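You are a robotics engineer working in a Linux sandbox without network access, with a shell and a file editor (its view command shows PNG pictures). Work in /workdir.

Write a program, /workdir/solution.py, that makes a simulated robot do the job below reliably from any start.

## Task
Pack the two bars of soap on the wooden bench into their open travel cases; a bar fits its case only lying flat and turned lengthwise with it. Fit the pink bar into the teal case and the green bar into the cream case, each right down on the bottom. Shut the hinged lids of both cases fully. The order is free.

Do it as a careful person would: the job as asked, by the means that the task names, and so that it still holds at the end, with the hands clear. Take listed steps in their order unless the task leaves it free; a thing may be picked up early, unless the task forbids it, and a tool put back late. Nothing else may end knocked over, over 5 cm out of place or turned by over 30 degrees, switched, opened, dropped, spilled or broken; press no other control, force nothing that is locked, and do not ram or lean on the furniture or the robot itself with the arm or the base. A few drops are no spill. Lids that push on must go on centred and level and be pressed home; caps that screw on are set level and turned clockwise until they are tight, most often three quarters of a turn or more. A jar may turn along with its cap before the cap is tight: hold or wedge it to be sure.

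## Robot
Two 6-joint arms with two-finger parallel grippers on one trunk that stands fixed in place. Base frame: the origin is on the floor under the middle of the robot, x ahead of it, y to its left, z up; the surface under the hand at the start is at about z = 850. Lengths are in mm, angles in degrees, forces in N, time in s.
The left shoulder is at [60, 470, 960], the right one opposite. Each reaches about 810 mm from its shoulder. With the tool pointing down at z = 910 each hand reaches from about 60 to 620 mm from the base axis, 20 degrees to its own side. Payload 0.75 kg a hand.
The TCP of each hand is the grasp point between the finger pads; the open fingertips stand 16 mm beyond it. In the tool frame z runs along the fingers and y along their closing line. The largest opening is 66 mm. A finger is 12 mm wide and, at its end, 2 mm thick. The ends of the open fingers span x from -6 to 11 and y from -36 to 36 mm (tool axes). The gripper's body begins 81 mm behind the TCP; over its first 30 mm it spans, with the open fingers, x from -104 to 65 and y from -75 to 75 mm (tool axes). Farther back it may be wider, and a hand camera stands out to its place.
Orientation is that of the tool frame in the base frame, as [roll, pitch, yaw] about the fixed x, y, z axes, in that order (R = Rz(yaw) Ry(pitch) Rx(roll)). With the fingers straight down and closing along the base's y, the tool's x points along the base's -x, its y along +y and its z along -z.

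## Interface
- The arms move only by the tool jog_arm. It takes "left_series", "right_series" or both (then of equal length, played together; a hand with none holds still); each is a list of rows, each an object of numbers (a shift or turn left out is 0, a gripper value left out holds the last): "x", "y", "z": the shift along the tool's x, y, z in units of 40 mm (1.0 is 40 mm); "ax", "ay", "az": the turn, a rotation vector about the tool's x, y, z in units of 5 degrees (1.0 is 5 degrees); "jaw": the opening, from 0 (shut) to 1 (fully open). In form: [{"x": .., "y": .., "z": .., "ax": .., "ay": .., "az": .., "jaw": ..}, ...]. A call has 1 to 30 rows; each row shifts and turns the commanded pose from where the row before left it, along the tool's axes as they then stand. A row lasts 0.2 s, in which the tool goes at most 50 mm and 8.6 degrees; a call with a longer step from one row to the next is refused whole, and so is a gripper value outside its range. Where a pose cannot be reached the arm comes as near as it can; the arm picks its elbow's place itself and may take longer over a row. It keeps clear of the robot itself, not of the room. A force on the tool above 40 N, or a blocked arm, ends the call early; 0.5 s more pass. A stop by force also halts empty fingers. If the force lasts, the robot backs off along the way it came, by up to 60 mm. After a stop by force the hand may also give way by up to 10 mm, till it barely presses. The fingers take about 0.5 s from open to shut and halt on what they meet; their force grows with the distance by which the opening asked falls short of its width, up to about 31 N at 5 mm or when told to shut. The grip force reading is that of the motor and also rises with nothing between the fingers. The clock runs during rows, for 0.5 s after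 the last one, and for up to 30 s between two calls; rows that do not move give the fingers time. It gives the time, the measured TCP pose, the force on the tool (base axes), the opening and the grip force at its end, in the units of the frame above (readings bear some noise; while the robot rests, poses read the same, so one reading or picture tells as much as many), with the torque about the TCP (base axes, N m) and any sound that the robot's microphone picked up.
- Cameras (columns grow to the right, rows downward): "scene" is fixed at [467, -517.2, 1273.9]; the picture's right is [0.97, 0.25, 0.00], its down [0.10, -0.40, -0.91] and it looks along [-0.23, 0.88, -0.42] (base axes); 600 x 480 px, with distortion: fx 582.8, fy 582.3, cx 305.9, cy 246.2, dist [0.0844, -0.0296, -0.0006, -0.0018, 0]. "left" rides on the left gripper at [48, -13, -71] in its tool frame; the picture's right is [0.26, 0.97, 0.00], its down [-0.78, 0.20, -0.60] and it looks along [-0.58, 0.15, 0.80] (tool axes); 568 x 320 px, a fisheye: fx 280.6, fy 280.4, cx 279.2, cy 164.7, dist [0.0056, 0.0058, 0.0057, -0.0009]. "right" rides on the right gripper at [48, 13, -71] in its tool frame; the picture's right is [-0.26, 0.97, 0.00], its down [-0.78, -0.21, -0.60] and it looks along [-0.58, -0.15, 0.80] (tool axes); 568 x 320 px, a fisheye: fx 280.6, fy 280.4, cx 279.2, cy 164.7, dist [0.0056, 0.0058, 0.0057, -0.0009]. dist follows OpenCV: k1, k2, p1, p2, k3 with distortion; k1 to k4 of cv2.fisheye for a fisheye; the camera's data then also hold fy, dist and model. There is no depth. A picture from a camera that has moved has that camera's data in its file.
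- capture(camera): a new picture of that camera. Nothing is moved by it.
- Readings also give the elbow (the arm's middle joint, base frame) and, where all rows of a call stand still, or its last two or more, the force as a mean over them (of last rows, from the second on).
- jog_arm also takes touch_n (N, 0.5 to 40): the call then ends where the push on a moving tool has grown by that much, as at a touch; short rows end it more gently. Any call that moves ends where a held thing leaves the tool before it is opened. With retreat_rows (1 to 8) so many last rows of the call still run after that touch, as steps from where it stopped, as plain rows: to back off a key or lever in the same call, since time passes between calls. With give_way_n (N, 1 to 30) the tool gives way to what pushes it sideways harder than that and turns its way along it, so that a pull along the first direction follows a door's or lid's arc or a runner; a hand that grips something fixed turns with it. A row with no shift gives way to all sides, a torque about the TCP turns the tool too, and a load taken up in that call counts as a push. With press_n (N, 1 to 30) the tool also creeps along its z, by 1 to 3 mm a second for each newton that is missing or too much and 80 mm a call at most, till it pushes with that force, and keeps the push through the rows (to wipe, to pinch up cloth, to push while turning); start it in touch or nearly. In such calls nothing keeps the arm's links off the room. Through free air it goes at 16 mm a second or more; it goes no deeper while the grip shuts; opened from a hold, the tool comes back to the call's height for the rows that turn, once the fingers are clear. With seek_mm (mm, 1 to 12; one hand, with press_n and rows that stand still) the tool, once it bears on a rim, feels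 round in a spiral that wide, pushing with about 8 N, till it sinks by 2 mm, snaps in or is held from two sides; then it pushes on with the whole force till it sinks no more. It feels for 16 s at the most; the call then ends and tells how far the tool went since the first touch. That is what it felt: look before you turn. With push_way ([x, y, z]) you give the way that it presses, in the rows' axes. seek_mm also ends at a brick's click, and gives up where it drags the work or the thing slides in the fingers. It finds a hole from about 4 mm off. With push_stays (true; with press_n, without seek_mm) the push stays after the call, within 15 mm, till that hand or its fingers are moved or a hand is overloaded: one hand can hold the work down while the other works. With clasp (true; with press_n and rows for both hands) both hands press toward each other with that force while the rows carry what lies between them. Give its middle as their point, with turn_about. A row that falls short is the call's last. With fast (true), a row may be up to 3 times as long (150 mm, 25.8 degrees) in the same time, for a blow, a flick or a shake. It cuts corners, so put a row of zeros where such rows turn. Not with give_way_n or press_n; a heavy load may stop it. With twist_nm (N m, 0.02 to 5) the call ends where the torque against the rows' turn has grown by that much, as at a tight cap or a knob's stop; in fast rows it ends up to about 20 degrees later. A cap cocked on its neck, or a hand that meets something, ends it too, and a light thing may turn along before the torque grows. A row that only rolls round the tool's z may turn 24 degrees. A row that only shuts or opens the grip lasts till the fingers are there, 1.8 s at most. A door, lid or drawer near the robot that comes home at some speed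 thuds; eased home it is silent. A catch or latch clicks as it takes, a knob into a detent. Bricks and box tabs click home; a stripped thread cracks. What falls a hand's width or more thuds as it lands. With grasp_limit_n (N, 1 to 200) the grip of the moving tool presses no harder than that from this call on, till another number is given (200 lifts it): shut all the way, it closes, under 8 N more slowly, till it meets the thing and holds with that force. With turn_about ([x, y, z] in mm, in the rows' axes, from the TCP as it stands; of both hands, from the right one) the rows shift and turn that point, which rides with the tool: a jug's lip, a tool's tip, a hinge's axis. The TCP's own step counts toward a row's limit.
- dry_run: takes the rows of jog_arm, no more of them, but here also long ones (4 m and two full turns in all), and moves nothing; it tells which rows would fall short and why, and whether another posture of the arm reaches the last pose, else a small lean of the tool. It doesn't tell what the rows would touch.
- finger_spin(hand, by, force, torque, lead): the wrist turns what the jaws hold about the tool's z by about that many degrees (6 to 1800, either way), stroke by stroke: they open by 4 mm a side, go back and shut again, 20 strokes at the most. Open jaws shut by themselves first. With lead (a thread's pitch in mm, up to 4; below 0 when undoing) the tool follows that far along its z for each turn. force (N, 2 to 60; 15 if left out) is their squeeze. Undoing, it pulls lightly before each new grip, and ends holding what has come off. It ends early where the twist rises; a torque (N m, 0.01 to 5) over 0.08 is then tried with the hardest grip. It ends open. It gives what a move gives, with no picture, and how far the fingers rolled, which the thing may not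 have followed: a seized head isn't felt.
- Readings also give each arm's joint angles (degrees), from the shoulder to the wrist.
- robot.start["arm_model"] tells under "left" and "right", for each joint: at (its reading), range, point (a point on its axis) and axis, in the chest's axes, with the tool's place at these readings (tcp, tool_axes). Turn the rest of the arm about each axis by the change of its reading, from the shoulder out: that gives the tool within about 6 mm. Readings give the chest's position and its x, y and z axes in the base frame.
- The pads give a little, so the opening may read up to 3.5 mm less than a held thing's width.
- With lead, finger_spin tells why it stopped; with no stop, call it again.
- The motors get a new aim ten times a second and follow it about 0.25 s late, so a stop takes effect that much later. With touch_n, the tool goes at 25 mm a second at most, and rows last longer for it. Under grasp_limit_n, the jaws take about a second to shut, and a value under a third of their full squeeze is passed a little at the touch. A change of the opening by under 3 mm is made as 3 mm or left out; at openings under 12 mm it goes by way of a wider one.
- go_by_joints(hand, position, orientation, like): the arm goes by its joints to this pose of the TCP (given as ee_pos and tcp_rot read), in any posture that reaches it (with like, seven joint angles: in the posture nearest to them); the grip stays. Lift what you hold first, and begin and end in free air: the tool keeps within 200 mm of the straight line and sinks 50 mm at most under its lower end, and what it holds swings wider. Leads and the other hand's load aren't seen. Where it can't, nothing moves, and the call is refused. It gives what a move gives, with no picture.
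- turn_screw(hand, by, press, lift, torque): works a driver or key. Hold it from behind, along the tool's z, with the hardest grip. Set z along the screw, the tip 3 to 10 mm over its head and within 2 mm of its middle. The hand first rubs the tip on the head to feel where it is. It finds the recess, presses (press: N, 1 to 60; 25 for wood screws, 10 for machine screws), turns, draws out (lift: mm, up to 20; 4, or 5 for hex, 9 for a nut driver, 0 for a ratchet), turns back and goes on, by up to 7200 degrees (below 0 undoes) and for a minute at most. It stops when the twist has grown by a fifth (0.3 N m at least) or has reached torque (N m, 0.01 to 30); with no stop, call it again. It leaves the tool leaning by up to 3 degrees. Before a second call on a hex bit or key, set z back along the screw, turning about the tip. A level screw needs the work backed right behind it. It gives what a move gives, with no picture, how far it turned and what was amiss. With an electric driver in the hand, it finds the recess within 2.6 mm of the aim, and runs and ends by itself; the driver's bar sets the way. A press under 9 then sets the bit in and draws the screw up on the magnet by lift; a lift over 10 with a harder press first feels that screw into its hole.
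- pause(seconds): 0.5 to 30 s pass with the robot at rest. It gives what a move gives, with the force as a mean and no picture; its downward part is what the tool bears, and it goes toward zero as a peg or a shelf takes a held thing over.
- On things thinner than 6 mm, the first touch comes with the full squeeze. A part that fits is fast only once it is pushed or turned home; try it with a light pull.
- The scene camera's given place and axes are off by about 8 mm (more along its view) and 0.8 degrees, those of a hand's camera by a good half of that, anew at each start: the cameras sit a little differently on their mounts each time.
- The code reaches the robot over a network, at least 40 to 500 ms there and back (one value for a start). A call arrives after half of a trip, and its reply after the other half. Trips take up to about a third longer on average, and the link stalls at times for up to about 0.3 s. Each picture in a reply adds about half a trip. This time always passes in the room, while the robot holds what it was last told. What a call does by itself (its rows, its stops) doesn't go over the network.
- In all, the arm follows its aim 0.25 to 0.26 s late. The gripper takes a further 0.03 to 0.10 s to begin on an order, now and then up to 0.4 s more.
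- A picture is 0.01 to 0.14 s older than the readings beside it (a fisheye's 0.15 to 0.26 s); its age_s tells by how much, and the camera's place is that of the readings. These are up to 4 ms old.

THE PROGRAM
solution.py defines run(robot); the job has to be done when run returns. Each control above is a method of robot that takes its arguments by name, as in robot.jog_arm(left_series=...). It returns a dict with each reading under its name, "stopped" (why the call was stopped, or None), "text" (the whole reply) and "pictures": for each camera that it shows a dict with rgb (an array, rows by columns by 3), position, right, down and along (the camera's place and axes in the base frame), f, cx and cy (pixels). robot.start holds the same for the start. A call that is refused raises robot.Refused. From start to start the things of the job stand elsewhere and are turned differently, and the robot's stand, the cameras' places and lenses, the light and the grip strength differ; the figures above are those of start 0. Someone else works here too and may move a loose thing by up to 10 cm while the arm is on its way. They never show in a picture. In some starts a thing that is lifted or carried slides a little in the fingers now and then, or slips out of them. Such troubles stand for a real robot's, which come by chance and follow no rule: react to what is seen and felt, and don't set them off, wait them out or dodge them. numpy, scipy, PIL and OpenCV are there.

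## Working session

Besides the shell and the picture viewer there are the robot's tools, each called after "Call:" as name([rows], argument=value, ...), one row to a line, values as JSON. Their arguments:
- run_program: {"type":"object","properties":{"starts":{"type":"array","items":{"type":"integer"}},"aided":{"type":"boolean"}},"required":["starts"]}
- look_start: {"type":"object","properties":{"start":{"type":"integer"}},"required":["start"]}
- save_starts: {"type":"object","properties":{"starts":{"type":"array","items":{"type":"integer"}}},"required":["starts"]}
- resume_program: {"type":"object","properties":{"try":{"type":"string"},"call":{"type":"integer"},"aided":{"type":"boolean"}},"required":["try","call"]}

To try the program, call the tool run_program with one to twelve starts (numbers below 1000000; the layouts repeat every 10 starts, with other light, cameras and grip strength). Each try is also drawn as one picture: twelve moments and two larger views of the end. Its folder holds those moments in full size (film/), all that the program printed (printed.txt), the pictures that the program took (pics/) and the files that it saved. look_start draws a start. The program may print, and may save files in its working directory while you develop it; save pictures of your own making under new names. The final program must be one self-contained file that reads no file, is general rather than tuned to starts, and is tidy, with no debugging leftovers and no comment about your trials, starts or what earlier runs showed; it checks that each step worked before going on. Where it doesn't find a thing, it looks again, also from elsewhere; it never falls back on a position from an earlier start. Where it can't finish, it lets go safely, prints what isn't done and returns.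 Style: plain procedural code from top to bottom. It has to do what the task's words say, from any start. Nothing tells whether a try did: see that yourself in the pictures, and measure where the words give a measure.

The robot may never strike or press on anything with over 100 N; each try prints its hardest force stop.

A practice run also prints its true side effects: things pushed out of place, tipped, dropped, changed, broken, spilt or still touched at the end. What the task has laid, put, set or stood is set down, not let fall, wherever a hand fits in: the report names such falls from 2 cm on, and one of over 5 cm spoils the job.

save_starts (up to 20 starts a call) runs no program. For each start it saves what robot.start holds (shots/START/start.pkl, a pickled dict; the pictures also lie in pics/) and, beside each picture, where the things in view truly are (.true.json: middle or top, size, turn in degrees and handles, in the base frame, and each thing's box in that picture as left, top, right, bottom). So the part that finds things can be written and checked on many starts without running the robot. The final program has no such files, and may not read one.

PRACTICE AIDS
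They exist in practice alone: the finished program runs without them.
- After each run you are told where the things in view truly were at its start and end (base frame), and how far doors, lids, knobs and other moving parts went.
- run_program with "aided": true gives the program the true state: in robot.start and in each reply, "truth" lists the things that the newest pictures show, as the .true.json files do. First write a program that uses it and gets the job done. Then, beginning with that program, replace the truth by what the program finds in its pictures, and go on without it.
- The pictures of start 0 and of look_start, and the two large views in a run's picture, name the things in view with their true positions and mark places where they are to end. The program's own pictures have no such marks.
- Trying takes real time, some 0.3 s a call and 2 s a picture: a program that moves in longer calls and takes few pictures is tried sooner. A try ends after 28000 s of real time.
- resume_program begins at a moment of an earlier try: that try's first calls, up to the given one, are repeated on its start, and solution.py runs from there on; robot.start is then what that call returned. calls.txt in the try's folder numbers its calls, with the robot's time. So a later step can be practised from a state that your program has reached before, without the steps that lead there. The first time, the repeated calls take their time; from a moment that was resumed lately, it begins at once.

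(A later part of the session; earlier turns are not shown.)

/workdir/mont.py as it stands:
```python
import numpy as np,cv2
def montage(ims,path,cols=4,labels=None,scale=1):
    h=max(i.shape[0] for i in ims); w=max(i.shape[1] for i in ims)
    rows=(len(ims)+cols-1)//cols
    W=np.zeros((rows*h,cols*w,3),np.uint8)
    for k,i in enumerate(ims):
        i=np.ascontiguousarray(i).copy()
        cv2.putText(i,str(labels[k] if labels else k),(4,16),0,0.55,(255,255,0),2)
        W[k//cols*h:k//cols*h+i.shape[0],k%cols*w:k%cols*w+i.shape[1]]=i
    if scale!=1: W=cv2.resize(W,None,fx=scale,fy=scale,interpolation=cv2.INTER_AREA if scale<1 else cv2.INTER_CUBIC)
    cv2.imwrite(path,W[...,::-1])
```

Call:
run_program(starts=[2,0,1])

```text
start 2: the program ran to its end; ended at 480 s after 236 calls; force stops 0; side effects: tablet dish was pushed out of place; soap case was pushed out of place; soap case was pushed out of place; sponge was pushed out of place; picture: runs/010_start2/film.png
truly, at the start (base frame, mm): soap bar middle [294.0, 272.0, 863.0], turned 84.0 degrees; soap case top [331.0, 71.0, 854.0], turned 102.0 degrees; soap case lid middle [278.0, 60.0, 905.0], turned to 125.3 degrees (shut 0.0, open 130.0); soap bar middle [312.0, -135.0, 863.0], turned 110.0 degrees; soap case top [415.0, -100.0, 854.0], turned -3.0 degrees; soap case lid middle [417.0, -46.0, 905.0], turned to 125.3 degrees (shut 0.0, open 130.0); soap case middle [331.0, 71.0, 865.0], turned 102.0 degrees; vitamin tablet middle [421.0, 130.0, 857.0], turned -90.0 degrees; vitamin tablet middle [421.0, 150.0, 857.0], turned -90.0 degrees; vitamin tablet middle [421.0, 110.0, 857.0], turned -90.0 degrees; tablet dish middle [432.0, 130.0, 857.0], turned -90.0 degrees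; vitamin tablet middle [443.0, 130.0, 857.0], turned -90.0 degrees; vitamin tablet middle [443.0, 150.0, 857.0], turned -90.0 degrees; vitamin tablet middle [443.0, 110.0, 857.0], turned -90.0 degrees; soap case middle [415.0, -100.0, 865.0], turned -3.0 degrees; yellow wednesday lid middle [520.0, 130.0, 872.0], turned to -0.0 degrees (shut 0.0, open 115.0)
truly, at the end (base frame, mm): soap bar middle [455.0, 110.0, 880.0], turned 108.0 degrees; soap case top [465.0, 113.0, 872.0], turned 108.0 degrees; soap case lid middle [395.0, 90.0, 879.0], turned to 130.0 degrees (shut 0.0, open 130.0); soap case top [614.0, -329.0, 854.0], turned 51.0 degrees; soap case lid middle [614.0, -329.0, 884.0], turned to 0.0 degrees (shut 0.0, open 130.0); rinse cup middle [560.0, -460.0, 893.0], turned -90.0 degrees; rechargeable battery middle [531.0, 535.0, 861.0], turned 180.0 degrees; nail brush middle [568.0, -392.0, 867.0], turned -23.0 degrees; rechargeable battery middle [552.0, 535.0, 861.0], turned 180.0 degrees; cell dish middle [562.0, 535.0, 858.0], turned -90.0 degrees; rechargeable battery middle [573.0, 535.0, 861.0], turned 180.0 degrees; rechargeable battery middle [594.0, 535.0, 861.0], turned 180.0 degrees; vitamin tablet middle [468.0, 170.0, 857.0], turned -72.0 degrees; soap case middle [614.0, -329.0, 865.0], turned 51.0 degrees; vitamin tablet middle [489.0, 176.0, 857.0], turned -72.0 degrees; measuring jug middle [571.0, 701.0, 913.0], turned -30.0 degrees
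truly, parts that move: soap case lid turns from 0 (shut) to 130 (open) degrees: 125.3 at the start, 125.3 to 125.3 on the way, 125.3 at the end; soap case lid turns from 0 (shut) to 130 (open) degrees: 125.3 at the start, 125.3 to 125.3 on the way, 125.3 at the end; yellow wednesday lid turns from 0 (shut) to 115 (open) degrees: -0 at the start, -0 to -0 on the way, -0 at the end; yellow sunday lid turns from 0 (shut) to 115 (open) degrees: -0 at the start, -0 to -0 on the way, -0 at the end; yellow saturday lid turns from 0 (shut) to 115 (open) degrees: -0 at the start, -0 to -0 on the way, -0 at the end; crusher lever turns from 0 (shut) to 85 (open) degrees: 85 at the start, 85 to 85 on the way, 85 at the end; yellow friday lid turns from 0 (shut) to 115 (open) degrees: -0 at the start, -0 to -0 on the way, -0 at the end; yellow monday lid turns from 0 (shut) to 115 (open) degrees: -0 at the start, -0 to -0 on the way, -0 at the end
STOPPED #144 stopped in row 2 (right hand): the held thing left the tool; the commanded pose is now the measured one
Not done: the teal case is not shut.
cpu 58 calls 236 clock 479.8

start 0: the program ran to its end; ended at 688 s after 460 calls; force stops 0; side effects: soap on the floor; soap case was pushed out of place; soap case was dropped, not set down; picture: runs/010_start0/film.png
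truly, at the start (base frame, mm): soap bar middle [371.0, 390.0, 863.0], turned -125.0 degrees; soap case top [422.0, 261.0, 854.0], turned -87.0 degrees; soap case lid middle [476.0, 264.0, 905.0], turned to 125.3 degrees (shut 0.0, open 130.0); soap bar middle [338.0, -53.0, 863.0], turned 29.0 degrees; soap case top [401.0, 53.0, 854.0], turned 32.0 degrees; soap case lid middle [372.0, 98.0, 905.0], turned to 125.3 degrees (shut 0.0, open 130.0); soap case middle [401.0, 53.0, 865.0], turned 32.0 degrees; soap case middle [422.0, 261.0, 865.0], turned -87.0 degrees; crusher lever middle [655.0, -50.0, 968.0], turned to 85.0 degrees (shut 0.0, open 85.0); sponge middle [560.0, -210.0, 866.0]; vitamin tablet middle [534.0, 222.0, 857.0], turned -90.0 degrees; vitamin tablet middle [534.0, 242.0, 857.0], turned -90.0 degrees; vitamin tablet middle [534.0, 262.0, 857.0], turned -90.0 degrees; tablet dish middle [545.0, 242.0, 857.0], turned -90.0 degrees; vitamin tablet middle [556.0, 222.0, 857.0], turned -90.0 degrees; vitamin tablet middle [556.0, 242.0, 857.0], turned -90.0 degrees
truly, at the end (base frame, mm): soap case lid middle [194.0, 440.0, 61.0], turned to 106.8 degrees (shut 0.0, open 130.0); soap bar middle [354.0, -118.0, 863.0], turned 1.0 degrees; soap case top [403.0, 51.0, 854.0], turned 33.0 degrees; soap case lid middle [374.0, 97.0, 904.0], turned to 127.6 degrees (shut 0.0, open 130.0); rinse cup middle [560.0, -410.0, 893.0], turned -90.0 degrees; rechargeable battery middle [531.0, 585.0, 861.0], turned 180.0 degrees; nail brush middle [560.0, -300.0, 867.0], turned 5.0 degrees; rechargeable battery middle [552.0, 585.0, 861.0], turned 180.0 degrees; cell dish middle [562.0, 585.0, 858.0], turned -90.0 degrees; vitamin tablet middle [534.0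, 262.0, 857.0], turned -90.0 degrees; rechargeable battery middle [573.0, 585.0, 861.0], turned 180.0 degrees; vitamin tablet middle [534.0, 242.0, 857.0], turned -90.0 degrees; vitamin tablet middle [556.0, 262.0, 857.0], turned -90.0 degrees; rechargeable battery middle [594.0, 585.0, 861.0], turned 180.0 degrees; tablet dish middle [545.0, 242.0, 857.0], turned -90.0 degrees; vitamin tablet middle [534.0, 222.0, 857.0], turned -90.0 degrees
truly, parts that move: soap case lid turns from 0 (shut) to 130 (open) degrees: 125.3 at the start, 125.3 to 125.3 on the way, 125.3 at the end; soap case lid turns from 0 (shut) to 130 (open) degrees: 125.3 at the start, 125.3 to 126 on the way, 126 at the end; crusher lever turns from 0 (shut) to 85 (open) degrees: 85 at the start, 85 to 85 on the way, 85 at the end; yellow monday lid turns from 0 (shut) to 115 (open) degrees: -0 at the start, -0 to -0 on the way, -0 at the end; yellow tuesday lid turns from 0 (shut) to 115 (open) degrees: -0 at the start, -0 to -0 on the way, -0 at the end; yellow wednesday lid turns from 0 (shut) to 115 (open) degrees: -0 at the start, -0 to -0 on the way, -0 at the end; soap case lid turns from 0 (shut) to 130 (open) degrees: 125.5 at the start, 125.5 to 125.6 on the way, 125.6 at the end; soap case lid turns from 0 (shut) to 130 (open) degrees: 130 at the start, 130 to 130 on the way, 130 at the end
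lay_down right 20
lay_down right 20
lay_down right 20
lay_down right 20
lay_down right 20
lay_down right 20
lay_down right 20
lay_down right 20
lay_down right 20
lay_down right 20
Not done: the teal case is not shut.
Not done: the green bar is not in the cream case.
Not done: the cream case is not shut.
cpu 52 calls 460 clock 688.1

start 1: the program ran to its end; ended at 647 s after 430 calls; force stops 0; side effects: pill box was pushed out of place; soap case was pushed out of place; tablet dish was pushed out of place; picture: runs/010_start1/film.png
truly, at the start (base frame, mm): soap bar middle [308.0, 454.0, 863.0], turned -143.0 degrees; soap case top [449.0, 254.0, 854.0], turned 109.0 degrees; soap case lid middle [398.0, 237.0, 905.0], turned to 125.3 degrees (shut 0.0, open 130.0); soap bar middle [274.0, -66.0, 863.0], turned -11.0 degrees; soap case top [494.0, 17.0, 854.0], turned 18.0 degrees; soap case lid middle [477.0, 68.0, 905.0], turned to 125.3 degrees (shut 0.0, open 130.0); soap case middle [494.0, 17.0, 865.0], turned 18.0 degrees; soap case middle [449.0, 254.0, 865.0], turned 109.0 degrees; vitamin tablet middle [534.0, 253.0, 857.0], turned -90.0 degrees; vitamin tablet middle [534.0, 233.0, 857.0], turned -90.0 degrees; vitamin tablet middle [534.0, 213.0, 857.0], turned -90.0 degrees; tablet dish middle [545.0, 233.0, 857.0], turned -90.0 degrees; vitamin tablet middle [556.0, 253.0, 857.0], turned -90.0 degrees; vitamin tablet middle [556.0, 233.0, 857.0], turned -90.0 degrees; sponge middle [560.0, -210.0, 866.0]; vitamin tablet middle [556.0, 213.0, 857.0], turned -90.0 degrees
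truly, at the end (base frame, mm): soap bar middle [587.0, 273.0, 876.0], turned 89.0 degrees; soap case top [596.0, 275.0, 866.0], turned 89.0 degrees; soap case lid middle [525.0, 276.0, 890.0], turned to 130.0 degrees (shut 0.0, open 130.0); soap bar middle [375.0, -3.0, 863.0], turned 0.0 degrees; soap case top [494.0, 17.0, 854.0], turned 18.0 degrees; soap case lid middle [477.0, 68.0, 905.0], turned to 125.3 degrees (shut 0.0, open 130.0); rinse cup middle [560.0, -410.0, 893.0], turned -90.0 degrees; rechargeable battery middle [531.0, 585.0, 861.0], turned 180.0 degrees; rechargeable battery middle [552.0, 585.0, 861.0], turned 180.0 degrees; nail brush middle [560.0, -300.0, 867.0], turned 5.0 degrees; cell dish middle [562.0, 585.0, 858.0], turned -90.0 degrees; rechargeable battery middle [573.0, 585.0, 861.0], turned 180.0 degrees; soap case middle [591.0, 275.0, 876.0], turned 89.0 degrees; sponge middle [560.0, -210.0, 866.0]
truly, parts that move: soap case lid turns from 0 (shut) to 130 (open) degrees: 125.3 at the start, 125.3 to 125.6 on the way, 125.6 at the end; soap case lid turns from 0 (shut) to 130 (open) degrees: 125.3 at the start, 125.3 to 125.3 on the way, 125.3 at the end; crusher lever turns from 0 (shut) to 85 (open) degrees: 85 at the start, 85 to 85 on the way, 85 at the end; yellow monday lid turns from 0 (shut) to 115 (open) degrees: -0 at the start, -0 to -0 on the way, -0 at the end; yellow tuesday lid turns from 0 (shut) to 115 (open) degrees: -0 at the start, -0 to -0 on the way, -0 at the end; yellow wednesday lid turns from 0 (shut) to 115 (open) degrees: -0 at the start, -0 to -0 on the way, -0 at the end; yellow thursday lid turns from 0 (shut) to 115 (open) degrees: -0 at the start, -0 to -0 on the way, -0 at the end; soap case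 lid turns from 0 (shut) to 130 (open) degrees: 130 at the start, 130 to 130 on the way, 130 at the end
lay_down right 25
lay_down right 25
lay_down right 25
lay_down right 25
lay_down right 25
lay_down right 25
lay_down right 25
lay_down right 25
lay_down right 25
Not done: the teal case is not shut.
Not done: the green bar is not in the cream case.
Not done: the cream case is not shut.
cpu 50 calls 430 clock 646.5
```

```bash
cd /workdir && cut -c1-230 runs/010_start2/trace.txt | sed -n 1,95p
```

```text
locate [pink bar,teal case,green bar,cream case]
 anchor_aim left -> None gap 65.9
 travel [ 293.5  449.7 1096.7]y175 -> True miss [-0.2  0.9  0.3] F [11.5 -1.8  6.6] #2
 anchor_aim right -> None gap 65.9
 travel [ 244.7 -351.2 1115.9]y-156 -> True miss [-0.4  0.2 -0.5] F [7.9 5.9 6.1] #4
 obs0 #5 no pink  | no teal  | no green | no cream  
 travel [ 261.3 -215.8 1115.9]y-134 -> True miss [-0.9  0.   0.7] F [ -7.4 -10.7  -9.9] #6
 obs1 #7 no pink  | no teal  | FOUND green [ 334.9 -137.3  850. ]y105 | FOUND cream [ 417.8 -101.4  850. ]y-8  lid124.9
 travel [ 275.4  -84.8 1115.9]y-123 -> True miss [ 0.  -0.3 -0.8] F [ -8.7 -17.9 -13.8] #8
 obs2 #9 green 0.78/1.00/2.5 | cream 1.00/0.95/1.7 | no pink  | FOUND teal  [315.2  76.  850. ]y102  lid124.3 lid124.8
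 travel [ 293.5 -449.7 1096.7]y-175 -> True miss [ 0.8 -1.2 -0.2] F [10.4  1.8  7. ] #10
 travel [ 244.7  351.2 1115.9]y156 -> True miss [-1.3  0.7 -0.2] F [ -7.5   6.1 -10.7] #11
 obs3 #12 teal  0.40/0.71/2.6 | FOUND pink  [286.8 273.1 850. ]y85  lid124.2
= locate True
locate [teal case,pink bar]
= locate True
transfer pink bar
 travel [296.8 103.5 981.6]y100 -> True miss [ 0.5 -0.2 -1.8] F [-8.9 15.2 -3.5] #13
 obs4 #14 teal  0.88/0.97/4.2 | green 1.00/1.00/0.9 | cream 0.94/0.80/2.0  lid125.5 lid125.2
 pick left pink bar [-3.5  0.  26.2]y-0
  travel [285.7 311.9 960.7]y83 -> True miss [ 0.1 -0.4  0.5] F [12.  -8.8  1.8] #15
  obs5 #16 pink  1.00/1.00/0.9 | teal  0.74/1.00/2.3  lid125.3
  travel [290.  268.4 921.2]y83 -> True miss [ 0.  -0.8  0.9] F [-8.8  8.2 -1.5] #17
  obs6 #18 pink  0.89/0.00/0.0! | FOUND pink  [291.7 219.8 850. ]y81 | teal  0.51/0.99/0.7  lid125.3
 = pick False
 set_gap left 66.0 -> None gap 65.9
 step [290.2 267.5 971.7]y83 -> True miss [-1.3  0.5 -1.5] F [ 1.1  0.7 -9.5] #19
= transfer None
locate [teal case,pink bar]
= locate True
transfer pink bar
 travel [292.  105.6 981.6]y101 -> True miss [ 1.   0.8 -1.4] F [-8.8 14.8 -5.6] #20
 obs7 #21 teal  0.85/0.96/1.2 | green 1.00/0.96/0.5 | cream 1.00/0.78/1.5  lid125.3 lid125.5
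 pick left pink bar [-3.5  0.  26.2]y-0
  travel [287.4 258.2 960.7]y81 -> True miss [ 0.4 -0.3 -0.8] F [ 10.5 -11.    2.2] #22
  obs8 #23 pink  1.00/1.00/0.5 | teal  0.82/0.97/0.7 | green 0.16/0.00/0.0! | cream 0.19/0.81/1.6  lid125.3 lid125.6
  travel [290.6 216.4 921.2]y81 -> True miss [ 0.7 -0.4  1.1] F [-8.9  9.9 -0.9] #24
  obs9 #25 pink  0.87/1.00/1.1 | teal  0.73/0.99/0.6 | cream 0.13/0.85/2.1!  lid125.2
  step [290.9 216.3 904.2]y81 -> True miss [-0.2 -0.9 -0.3] F [ 1.2 -2.4  6.2] #26
  obs10 #27 pink  0.89/1.00/1.1 | teal  0.55/0.94/1.3  lid125.2
  step [290.7 216.3 888.2]y81 -> True miss [ 0.1 -0.9 -0. ] F [ 1.4 -2.5  5.8] #28
  obs11 #29 pink  0.91/1.00/1.0 | teal  0.40/0.95/0.7  lid125.2
  step [290.5 216.4 876.2]y81 -> True miss [-0.7 -0.4  0.2] F [ 1.7 -1.6  6. ] #30
  set_gap left 0 -> None gap 49.1
  step [289.8 216.1 921.4]y81 -> True miss [ 0.8  1.6 -1.4] F [ -0.2   0.3 -10.6] #32
  obs12 #33 pink  0.78/0.99/0.7 | teal  0.66/0.98/1.0 held [ 0.1  0.  -0.4] [ 0.4 -0.4  0.1] gap 49.1 lid125.2
 = pick pink bar
 place left pink bar
  travel [399.1  80.7 920.8]y101 -> True miss [-1.   0.8 -3.5] F [-15.2  17.9  -4.5] #34
  obs13 #35 pink  0.77/1.00/1.0 | teal  0.25/0.87/0.5 | cream 0.51/0.58/1.0! | no cream held [0.2 0.1 2. ] [ 0.5 -0.4 -0.1] gap 49.1 lid125.2
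  travel [359.8  72.8 923.3]y101 -> True miss [-1.1  0.6 -2.7] F [ 3.4 -3.5  5.5] #36
  obs14 #37 pink  0.77/1.00/0.6 | teal  0.13/0.86/1.0 | green 0.12/0.00/0.0! | cream 0.64/0.65/1.2 held [0.2 0.1 2.1] [ 0.6 -0.4 -0.1] gap 49.1 lid125.2 lid125.7
  travel [325.5  66.2 923.3]y101 -> True miss [ 0.3  1.  -1.1] F [  9.4 -12.9  -1.8] #38
  obs15 #39 pink  0.77/0.97/0.5 | teal  0.28/0.82/2.1 | green 0.51/0.97/1.4 | cream 0.61/0.71/1.2 held [0.3 0.1 2. ] [ 0.4 -0.4 -0.1] gap 49.1 lid125.1 lid125.7
  step [324.9  66.2 910.7]y101 -> True miss [ 0.7  0.3 -2. ] F [ 3.4 -5.4  5. ] #40
  obs16 #41 pink  0.77/0.99/0.7 | teal  0.21/0.93/1.0 | green 0.52/0.97/0.7 | cream 0.48/0.58/1.0! | no cream held [0.3 0.1 2.1] [ 0.6 -0.4 -0.1] gap 49.1 lid125.0
  step [324.8  66.2 902.7]y101 -> True miss [1.8 1.3 0.2] F [-0.4 -0.8  3.6] #42
  obs17 #43 pink  0.77/0.99/0.7 | teal  0.14/0.78/0.7 | green 0.50/0.93/0.7 | cream 0.43/0.69/1.4 held [0.4 0.  2. ] [ 0.6 -0.4 -0. ] gap 49.1 lid125.0 lid125.7
  step [324.7  66.1 896.7]y101 -> True miss [ 0.5 -0.2  0.9] F [ 2.  -3.7  4.9] #44
  obs18 #45 pink  0.77/0.99/0.6 | teal  0.18/0.81/1.6 | green 0.40/0.82/0.6! | no green | cream 0.39/0.63/1.3 held [0.4 0.  2. ] [ 0.6 -0.4  0. ] gap 49.1 lid125.0 lid125.7
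  release left
   set_gap left 54.0 -> None gap 54.2
   set_gap left 47.5 -> None gap 47.6
  = release True
 = place True
 step [325.3  66.  921.7]y101 -> True miss [-1.  -1.1  1.3] F [-1.3  1.2 -8. ] #48
 set_gap left 66.0 -> None gap 65.9
 step [324.5  64.5 971.7]y101 -> True miss [-0.9 -1.   0.3] F [ 0.1  1.3 -8.2] #50
 travel [290.6 108.  980.9]y101 -> True miss [ 0.9 -0.5  1.3] F [ 11.8 -15.1   2.2] #51
 obs19 #52 teal  0.80/0.97/2.3 | green 1.00/1.00/1.3 | cream 1.00/0.75/1.0 | SEATED True 0.90/1.00/0.5 [ 0.5 -0.4  1.2  0.6  0.7 -0.3]  lid126.0 lid125.8
= transfer None
locate [teal case,pink bar]
= locate True
shut teal case pink bar
 travel [276.7  91.6 972.7]y123 -> True miss [0.1 0.5 0.3] F [-6.9 13.  -1.8] #53
 obs20 #54 teal  0.73/0.97/1.6 | green 0.45/1.00/0.8 | cream 1.00/0.78/1.6 | SEATED True 1.00/0.87/0.8 [ 0.8 -0.2  2.2 -0.8 -0.8  0.5]  lid126.0 lid125.7
 set_gap left 0 -> None gap 0.0
 travel [219.5  45.5 972.7]y123 -> True miss [ 1.1  0.3 -0.5] F [-6.5 16.7 -5.6] #56
 step [219.5  45.5 937.7]y123 -> True miss [-0.5 -0.3  0.6] F [ 2.  -3.9  6.2] #57
 step [344.6  70.1 902.3]y123 -> True miss [-0.6 -0.5  0.3] F [ 1.9 -4.6  5.4] #59
 step [344.6  70.1 898.3]y123 -> True miss [-0.6 -0.2  0.3] F [ 2.1 -4.   5.9] #60
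 step [344.6  70.1 893.3]y123 -> True miss [-0.9 -0.1 -0.7] F [ 2.7 -5.5  6. ] #61
 step [344.6  70.1 887.3]y123 -> True miss [-0.8  0.1  0.5] F [ 1.8 -3.9  6.1] #62
 step [343.8  70.3 936.7]y123 -> True miss [0.6 1.3 0.1] F [-1.3  1.5 -8.3] #63
 set_gap left 66.0 -> None gap 65.9
 is_shut left teal case
  travel [282.3  76.9 972.7]y153 -> True miss [0.4 1.6 0.2] F [ 10.4 -17.9   2.1] #65
  obs21 #66 teal  0.99/0.00/0.0! | no teal  | cream 0.57/0.34/7.3! | no cream  
 = is_shut False
= shut None
locate [teal case,pink bar]
 travel [ 264.   119.8 1018.5]y123 -> True miss [-0.2  0.1  0.4] F [  8.6 -16.1   3.3] #67
 obs22 #68 green 0.49/1.00/0.4 | cream 1.00/0.66/1.0 | no teal   lid125.7
 travel [ 211.8   63.6 1080.5]y168 -> True miss [-0.3  0.1  1. ] F [ -8.1  17.4 -11.7] #69
 obs23 #70 green 0.21/1.00/0.7! | cream 0.68/0.82/1.0 | no teal   lid125.7
```

View /workdir/runs/010_start2/film.png

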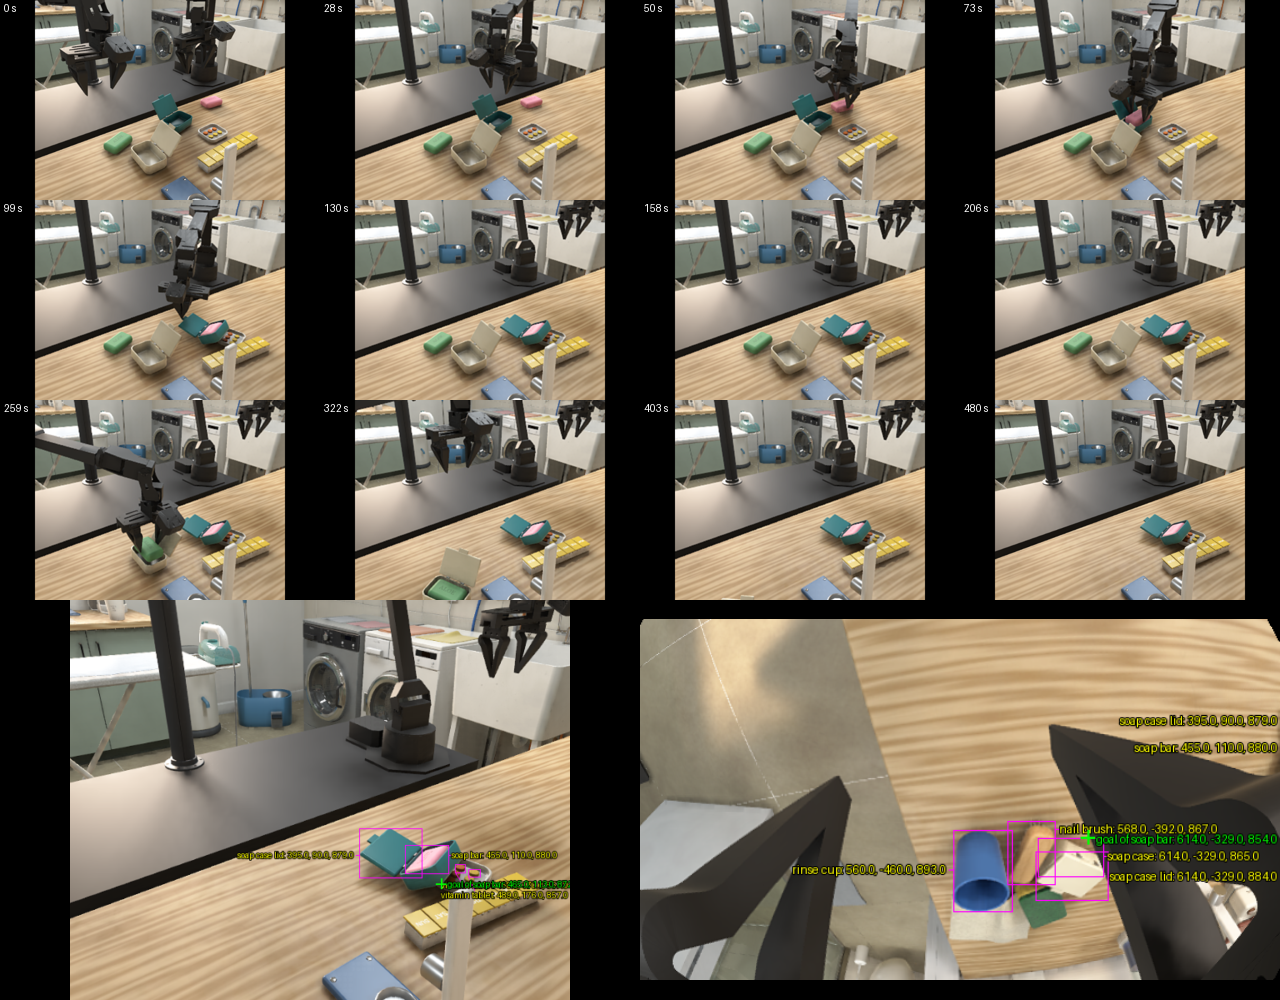

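```bash
cd /workdir && awk '/^transfer green/{c++} c==1' runs/010_start0/trace.txt | cut -c1-230 | head -48; echo; awk '/^transfer green/{c++} c==2' runs/010_start1/trace.txt | cut -c1-230 | grep -A22 ' place right'; echo;  awk '/^transfer green/{c++} c>=1' runs/010_start2/trace.txt | cut -c1-200 | grep -B6 -A14 STOPPED
```

```text
transfer green bar
 travel [ 293.5  449.7 1096.7]y175 -> True miss [-1.  -0.4  0.1] F [12.3  2.   4.8] #135
 travel [319.8  31.6 960.8]y-148 -> True miss [-1.2  2.  -0.5] F [ -4.9 -12.4  -2.6] #136
 obs46 #137 green 0.55/1.00/0.9 | cream 0.94/0.89/1.6 | no teal   lid125.5
 pick right green bar [ 1.2 -0.  26.6]y-0
  travel [269.2 -79.3 942. ]y-152 -> True miss [-0.8  0.   0.7] F [ 7.6 15.2 -0.3] #138
  obs47 #139 green 1.00/1.00/1.1 | cream 0.38/1.00/0.9 | no teal   lid125.5
  travel [333.9 -55.5 921.6]y-152 -> True miss [-0.  -1.8 -0.5] F [ -7.6 -13.1   0.2] #140
  obs48 #141 green 0.66/0.99/1.0 | cream 0.21/0.97/0.9 | no teal   lid125.5
  step [334.4 -55.1 904.6]y-151 -> True miss [0.3 0.  0.2] F [1.9 0.5 5.1] #142
  obs49 #143 green 0.70/1.00/0.8 | cream 0.21/0.88/1.0 | no teal   lid125.5
  step [334.6 -55.  888.6]y-152 -> True miss [0.5 0.4 1.2] F [0.6 1.9 5.5] #144
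  obs50 #145 green 0.76/1.00/1.0 | cream 0.21/0.83/0.9 | no teal   lid125.5
  step [334.7 -55.  876.6]y-152 -> True miss [-0.   0.5 -0.2] F [0.  2.4 5.6] #146
  set_gap right 0 -> None gap 49.2
  step [334.6 -54.6 921.4]y-151 -> True miss [-0.8 -1.3 -2.8] F [ 2.   0.7 -9.9] #148
  obs51 #149 green 0.73/0.99/0.2 | no teal  held [ 0.1 -0.1  0. ] [ -0.1 -20.4  -0.1] gap 49.2 lid125.5
 = pick green bar
 place right green bar
  travel [438.7 -13.1 921.7]y-148 -> True miss [-0.9 -0.6 -2.4] F [-14.2 -17.4  -4.3] #150
  obs52 #151 green 0.73/0.96/0.4 | cream 0.26/0.75/2.5 | no teal  held [ 0.1 -0.1 -0.2] [ -0.  -20.7   0.2] gap 49.2 lid125.5
  travel [417.1  20.6 921.5]y-148 -> True miss [-0.  -0.3 -0.1] F [15.9 25.  -0.8] #152
  obs53 #153 green 0.73/0.99/0.3 | cream 0.14/0.57/0.2! | no teal  held [ 0.2 -0.1 -0.1] [ -0.1 -20.4   0. ] gap 49.2 
  travel [398.6  50.3 921.6]y-148 -> True miss [ 0.6 -0.1 -1.1] F [-13.9 -25.2  -4.7] #154
  obs54 #155 green 0.73/0.97/0.1 | cream 0.23/0.83/2.2 | no teal  held [ 0.3 -0.1 -0.1] [ -0.1 -20.4   0.1] gap 49.2 lid125.5
  step [398.6  50.1 910.9]y-148 -> True miss [ 0.   0.2 -0.7] F [1.8 4.1 4.4] #156
  obs55 #157 green 0.73/0.95/0.2 | cream 0.12/0.80/1.2 | no teal  held [ 0.3 -0.1 -0.1] [  0.1 -20.5   0.2] gap 49.2 lid125.5
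  step [398.5  50.1 902.9]y-148 -> True miss [-0.1  0.6  0.7] F [2.4 2.9 4.1] #158
  obs56 #159 green 0.73/0.90/0.2 | cream 0.11/0.79/1.4 | no teal  held [ 0.3 -0.1 -0.1] [  0.  -20.5   0.1] gap 49.2 lid125.5
  step [398.6  50.1 896.9]y-148 -> True miss [-0.9 -0.8 -1.9] F [2.9 4.3 3.7] #160
  obs57 #161 green 0.73/0.71/0.2! | cream 0.14/0.81/1.4 | no teal  held [ 0.3 -0.1 -0.1] [  0.  -20.5   0.1] gap 49.2 lid125.5
  release right
   set_gap right 54.0 -> None gap 51.9
   set_gap right 47.5 -> None gap 49.5
   set_gap right 0 -> None gap 49.2
  = release False
 = place False
 lay_down right 20
  step [397.7  49.7 921.9]y-148 -> True miss [-0.4 -0.2 -0.3] F [ 0.2  0.3 -9. ] #165
  travel [408.8 -60.  921.8]y180 -> True miss [0. 1. 0.] F [12.4 20.7 -2. ] #166
  obs58 #167 green 0.63/0.30/5.3! | cream 0.20/0.85/1.6 | no teal  held [ 0.3 -0.1 -0.2] [ -0.  -20.5   0.1] gap 49.2 lid125.5
  step [408.3 -58.5 886.9]y-180 -> True miss [ 1.5 -0.4  4. ] F [0.4 2.9 9.5] #168
  obs59 #169 green 0.69/1.00/2.7 | cream 0.13/0.86/0.7 | no teal  held [ 5.  -0.1 13.2] [  0.3 -20.6   0.2] gap 49.2 lid125.5
  step [409.7 -59.  891.2]y179 -> True miss [ 0.1 -0.  -0.5] F [0.8 1.9 5.4] #170
  set_gap right 66.0 -> None gap 66.0
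 = lay_down None
 step [409.3 -60.  921.9]y179 -> True miss [0.9 0.2 1.9] F [ 0.6  1.4 -9.3] #172
 set_gap right 66.0 -> None gap 66.0

 place right green bar
  travel [516.9 -52.8 925.2]y-162 -> True miss [-0.3 -0.5 -2.8] F [-15.4 -17.5  -2.1] #136
  obs50 #137 green 0.85/0.82/0.1 | cream 0.34/0.83/2.1 | no teal  held [ 0.4 -0.2  0.7] [ -0.1 -25.2   0. ] gap 49.1 lid125.9
  travel [504.1 -15.1 925.2]y-162 -> True miss [-1.2 -2.2 -3.2] F [-17.  -21.4  -4. ] #138
  obs51 #139 green 0.85/0.67/3.5! | cream 0.20/0.76/0.9 | no teal  held [ 0.4 -0.2  0.7] [ -0.1 -25.2   0. ] gap 49.1 lid125.9
  travel [493.   18.1 925.2]y-162 -> True miss [-0.9 -0.3 -2. ] F [-15.7 -23.9  -3.5] #140
  obs52 #141 green 0.85/0.86/0.2 | cream 0.22/0.77/1.9 | no teal  held [ 0.3 -0.2  0.8] [  0.1 -25.    0. ] gap 49.1 lid125.9
  step [493.1  18.2 910. ]y-162 -> True miss [-1.6 -0.6 -3.9] F [2.9 5.  4.9] #142
  step [493.1  18.2 910. ]y-162 -> True miss [0.9 2.  1.6] F [ 0.3  2.3 -8.4] #143
  obs53 #144 green 0.85/0.83/0.3 | cream 0.18/0.88/0.7 | no teal  held [ 0.4 -0.1  0.7] [  0.1 -25.1   0.2] gap 49.1 lid125.9
  step [493.1  18.2 902. ]y-161 -> True miss [-0.2 -0.6 -4.1] F [-8.1 -9.4  1.3] #145
  step [493.1  18.2 902. ]y-161 -> True miss [-0.4  0.  -0.9] F [-1.  -1.6 -9.9] #146
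  obs54 #147 green 0.85/0.66/1.0! | cream 0.24/0.91/1.8 | no teal  held [ 0.4 -0.1  0.7] [  0.1 -25.1   0.2] gap 49.1 lid125.8
 = place False
 lay_down right 25
  step [493.   18.2 921. ]y-161 -> True miss [0.  0.2 2.5] F [-1.9 -3.9 -9.9] #148
  travel [377.6   0.  922.4]y180 -> True miss [ 0.9 -1.  -1. ] F [-10.3 -23.4  -3.9] #149
  obs55 #150 green 0.85/0.88/0.9 | cream 0.12/0.85/1.0 | no teal  held [ 1.8 -0.2  3.1] [ -0.5 -25.3   0.1] gap 49.1 lid125.8
  step [378.1  -1.1 890.2]y-180 -> True miss [-0.6 -0.4 -1.7] F [2.9 6.1 4.5] #151
  obs56 #152 green 0.86/1.00/0.5 | cream 0.21/0.60/1.0! | no teal  held [ 1.8 -0.3  3.1] [  0.  -25.4   0.1] gap 49.1 
  step [377.5  -1.5 880.2]y-180 -> True miss [-0.  -0.6 -0.3] F [-2.6 -6.1  2.6] #153
  set_gap right 66.0 -> None gap 65.9
 = lay_down None

  obs53 #139 green 0.80/0.89/0.5 | cream 0.20/0.93/1.0 | no teal  held [-0.1 -0.2  5. ] [ 0.3  0.3 -0.2] gap 49.1 lid125.5
  step [ 410.2 -102.6  896.7]y177 -> True miss [ 0.1 -0.7 -0.8] F [1.9 3.  4.9] #140
  obs54 #141 green 0.80/0.78/0.4! | cream 0.20/0.94/1.7 | no teal  held [-0.1 -0.2  5. ] [ 0.3  0.3 -0.2] gap 49.1 lid125.5
  release right
   set_gap right 54.0 -> None gap 53.8
   set_gap right 47.5 -> None gap 49.5
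   STOPPED #144 stopped in row 2 (right hand): the held thing left the tool; the commanded pose is now the measured one
   set_gap right 0 -> None gap 0.0
  = release True
 = place True
 anchor_aim right -> None gap 0.0
 step [ 410.7 -103.   921.7]y177 -> True miss [0.5 0.6 3.3] F [ 0.3 -0.5 -8.3] #146
 set_gap right 66.0 -> None gap 65.9
 step [ 411.3 -101.9  971.8]y177 -> True miss [0.4 0.3 1.5] F [-0.6 -1.6 -8.5] #148
 travel [364.4 -75.3 980.9]y177 -> True miss [ 0.6 -0.4  1.5] F [14.4 18.8  3.2] #149
 obs55 #150 cream 0.75/0.98/8.5! | FOUND cream [408.6 -84.6 850. ]y-2 | no teal  | SEATED True 1.00/0.98/1.1 [ 0.6  2.1 -1.6 -0.8  1.4 -0.5]  lid126.3
= transfer None
locate [cream case,green bar]
= locate True
shut cream case green bar
 travel [ 365.8 -103.   964.7]y-132 -> True miss [-1.1  0.1  0.8] F [11.8 15.2  2.6] #151
```

```bash
cd /workdir && python3 - <<'EOF'
import cv2
from mont import montage
fs=['010_start2/o054','010_start2/o055','010_start0/o057','010_start0/o058','010_start1/o051','010_start1/o054']
montage([cv2.imread(f'runs/{f}.jpg')[...,::-1] for f in fs],'pics/m.png',2,fs,0.85)
EOF
sed -n 138,150p runs/010_start2/calls.txt | cut -c1-200; python3 - <<'EOF'
import pickle
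for r,ids in(('010_start2',range(140,147)),('010_start0',range(160,166))):
  log=pickle.load(open(f'/workdir/runs/{r}/log.pkl','rb'))
  for i in ids:
    n,k,d=log[i]
    if n=='jog_arm': print(i,d['clock'],d['right_ee_pos'],d['right_tcp_rot'],d['right_force'],d['right_finger_gap'],d['right_finger_force'],d.get('heard'))
EOF
```

```text
138 260.5 s jog_arm
139 260.8 s capture
140 262.6 s jog_arm
141 262.9 s capture
142 264.8 s jog_arm
143 266.3 s jog_arm
144 267.8 s jog_arm
145 268.8 s go_by_joints
146 270.7 s jog_arm
147 272.5 s jog_arm
148 274.8 s jog_arm
149 276.6 s jog_arm
150 276.8 s capture
140 262.6 [415.8, -93.7, 895.1] [177.7, 2.8, 172.4] [1.9, 3.0, 4.9] 49.1 31.0 None
142 264.8 [415.9, -93.5, 895.6] [177.8, 3.0, 172.4] [-6.6, -7.7, 3.6] 53.8 0.1 None
143 266.3 [416.0, -93.3, 895.7] [177.8, 3.0, 172.4] [-7.0, -7.3, 1.3] 49.5 9.4 None
144 267.8 [416.1, -93.3, 896.4] [177.7, 3.0, 172.4] [1.3, 3.3, 2.2] 0.0 24.7 None
146 270.7 [416.6, -92.8, 924.4] [177.6, 3.2, 172.3] [0.3, -0.5, -8.3] 0.0 24.4 None
160 271.4 [396.2, 57.2, 896.6] [-179.5, 22.0, -144.8] [2.9, 4.3, 3.7] 49.2 31.0 None
162 273.1 [396.3, 57.1, 896.4] [-179.3, 22.1, -144.7] [-5.8, -10.9, 1.1] 51.9 0.1 None
163 274.5 [396.2, 57.3, 896.4] [-179.4, 22.1, -144.8] [1.8, 2.6, 4.1] 49.5 12.4 None
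164 276.1 [396.2, 57.5, 896.7] [-179.4, 22.1, -144.8] [2.0, 3.1, 3.1] 49.2 29.8 None
165 277.9 [395.9, 57.2, 923.3] [-179.4, 22.1, -144.7] [0.2, 0.3, -9.0] 49.2 29.7 None
```

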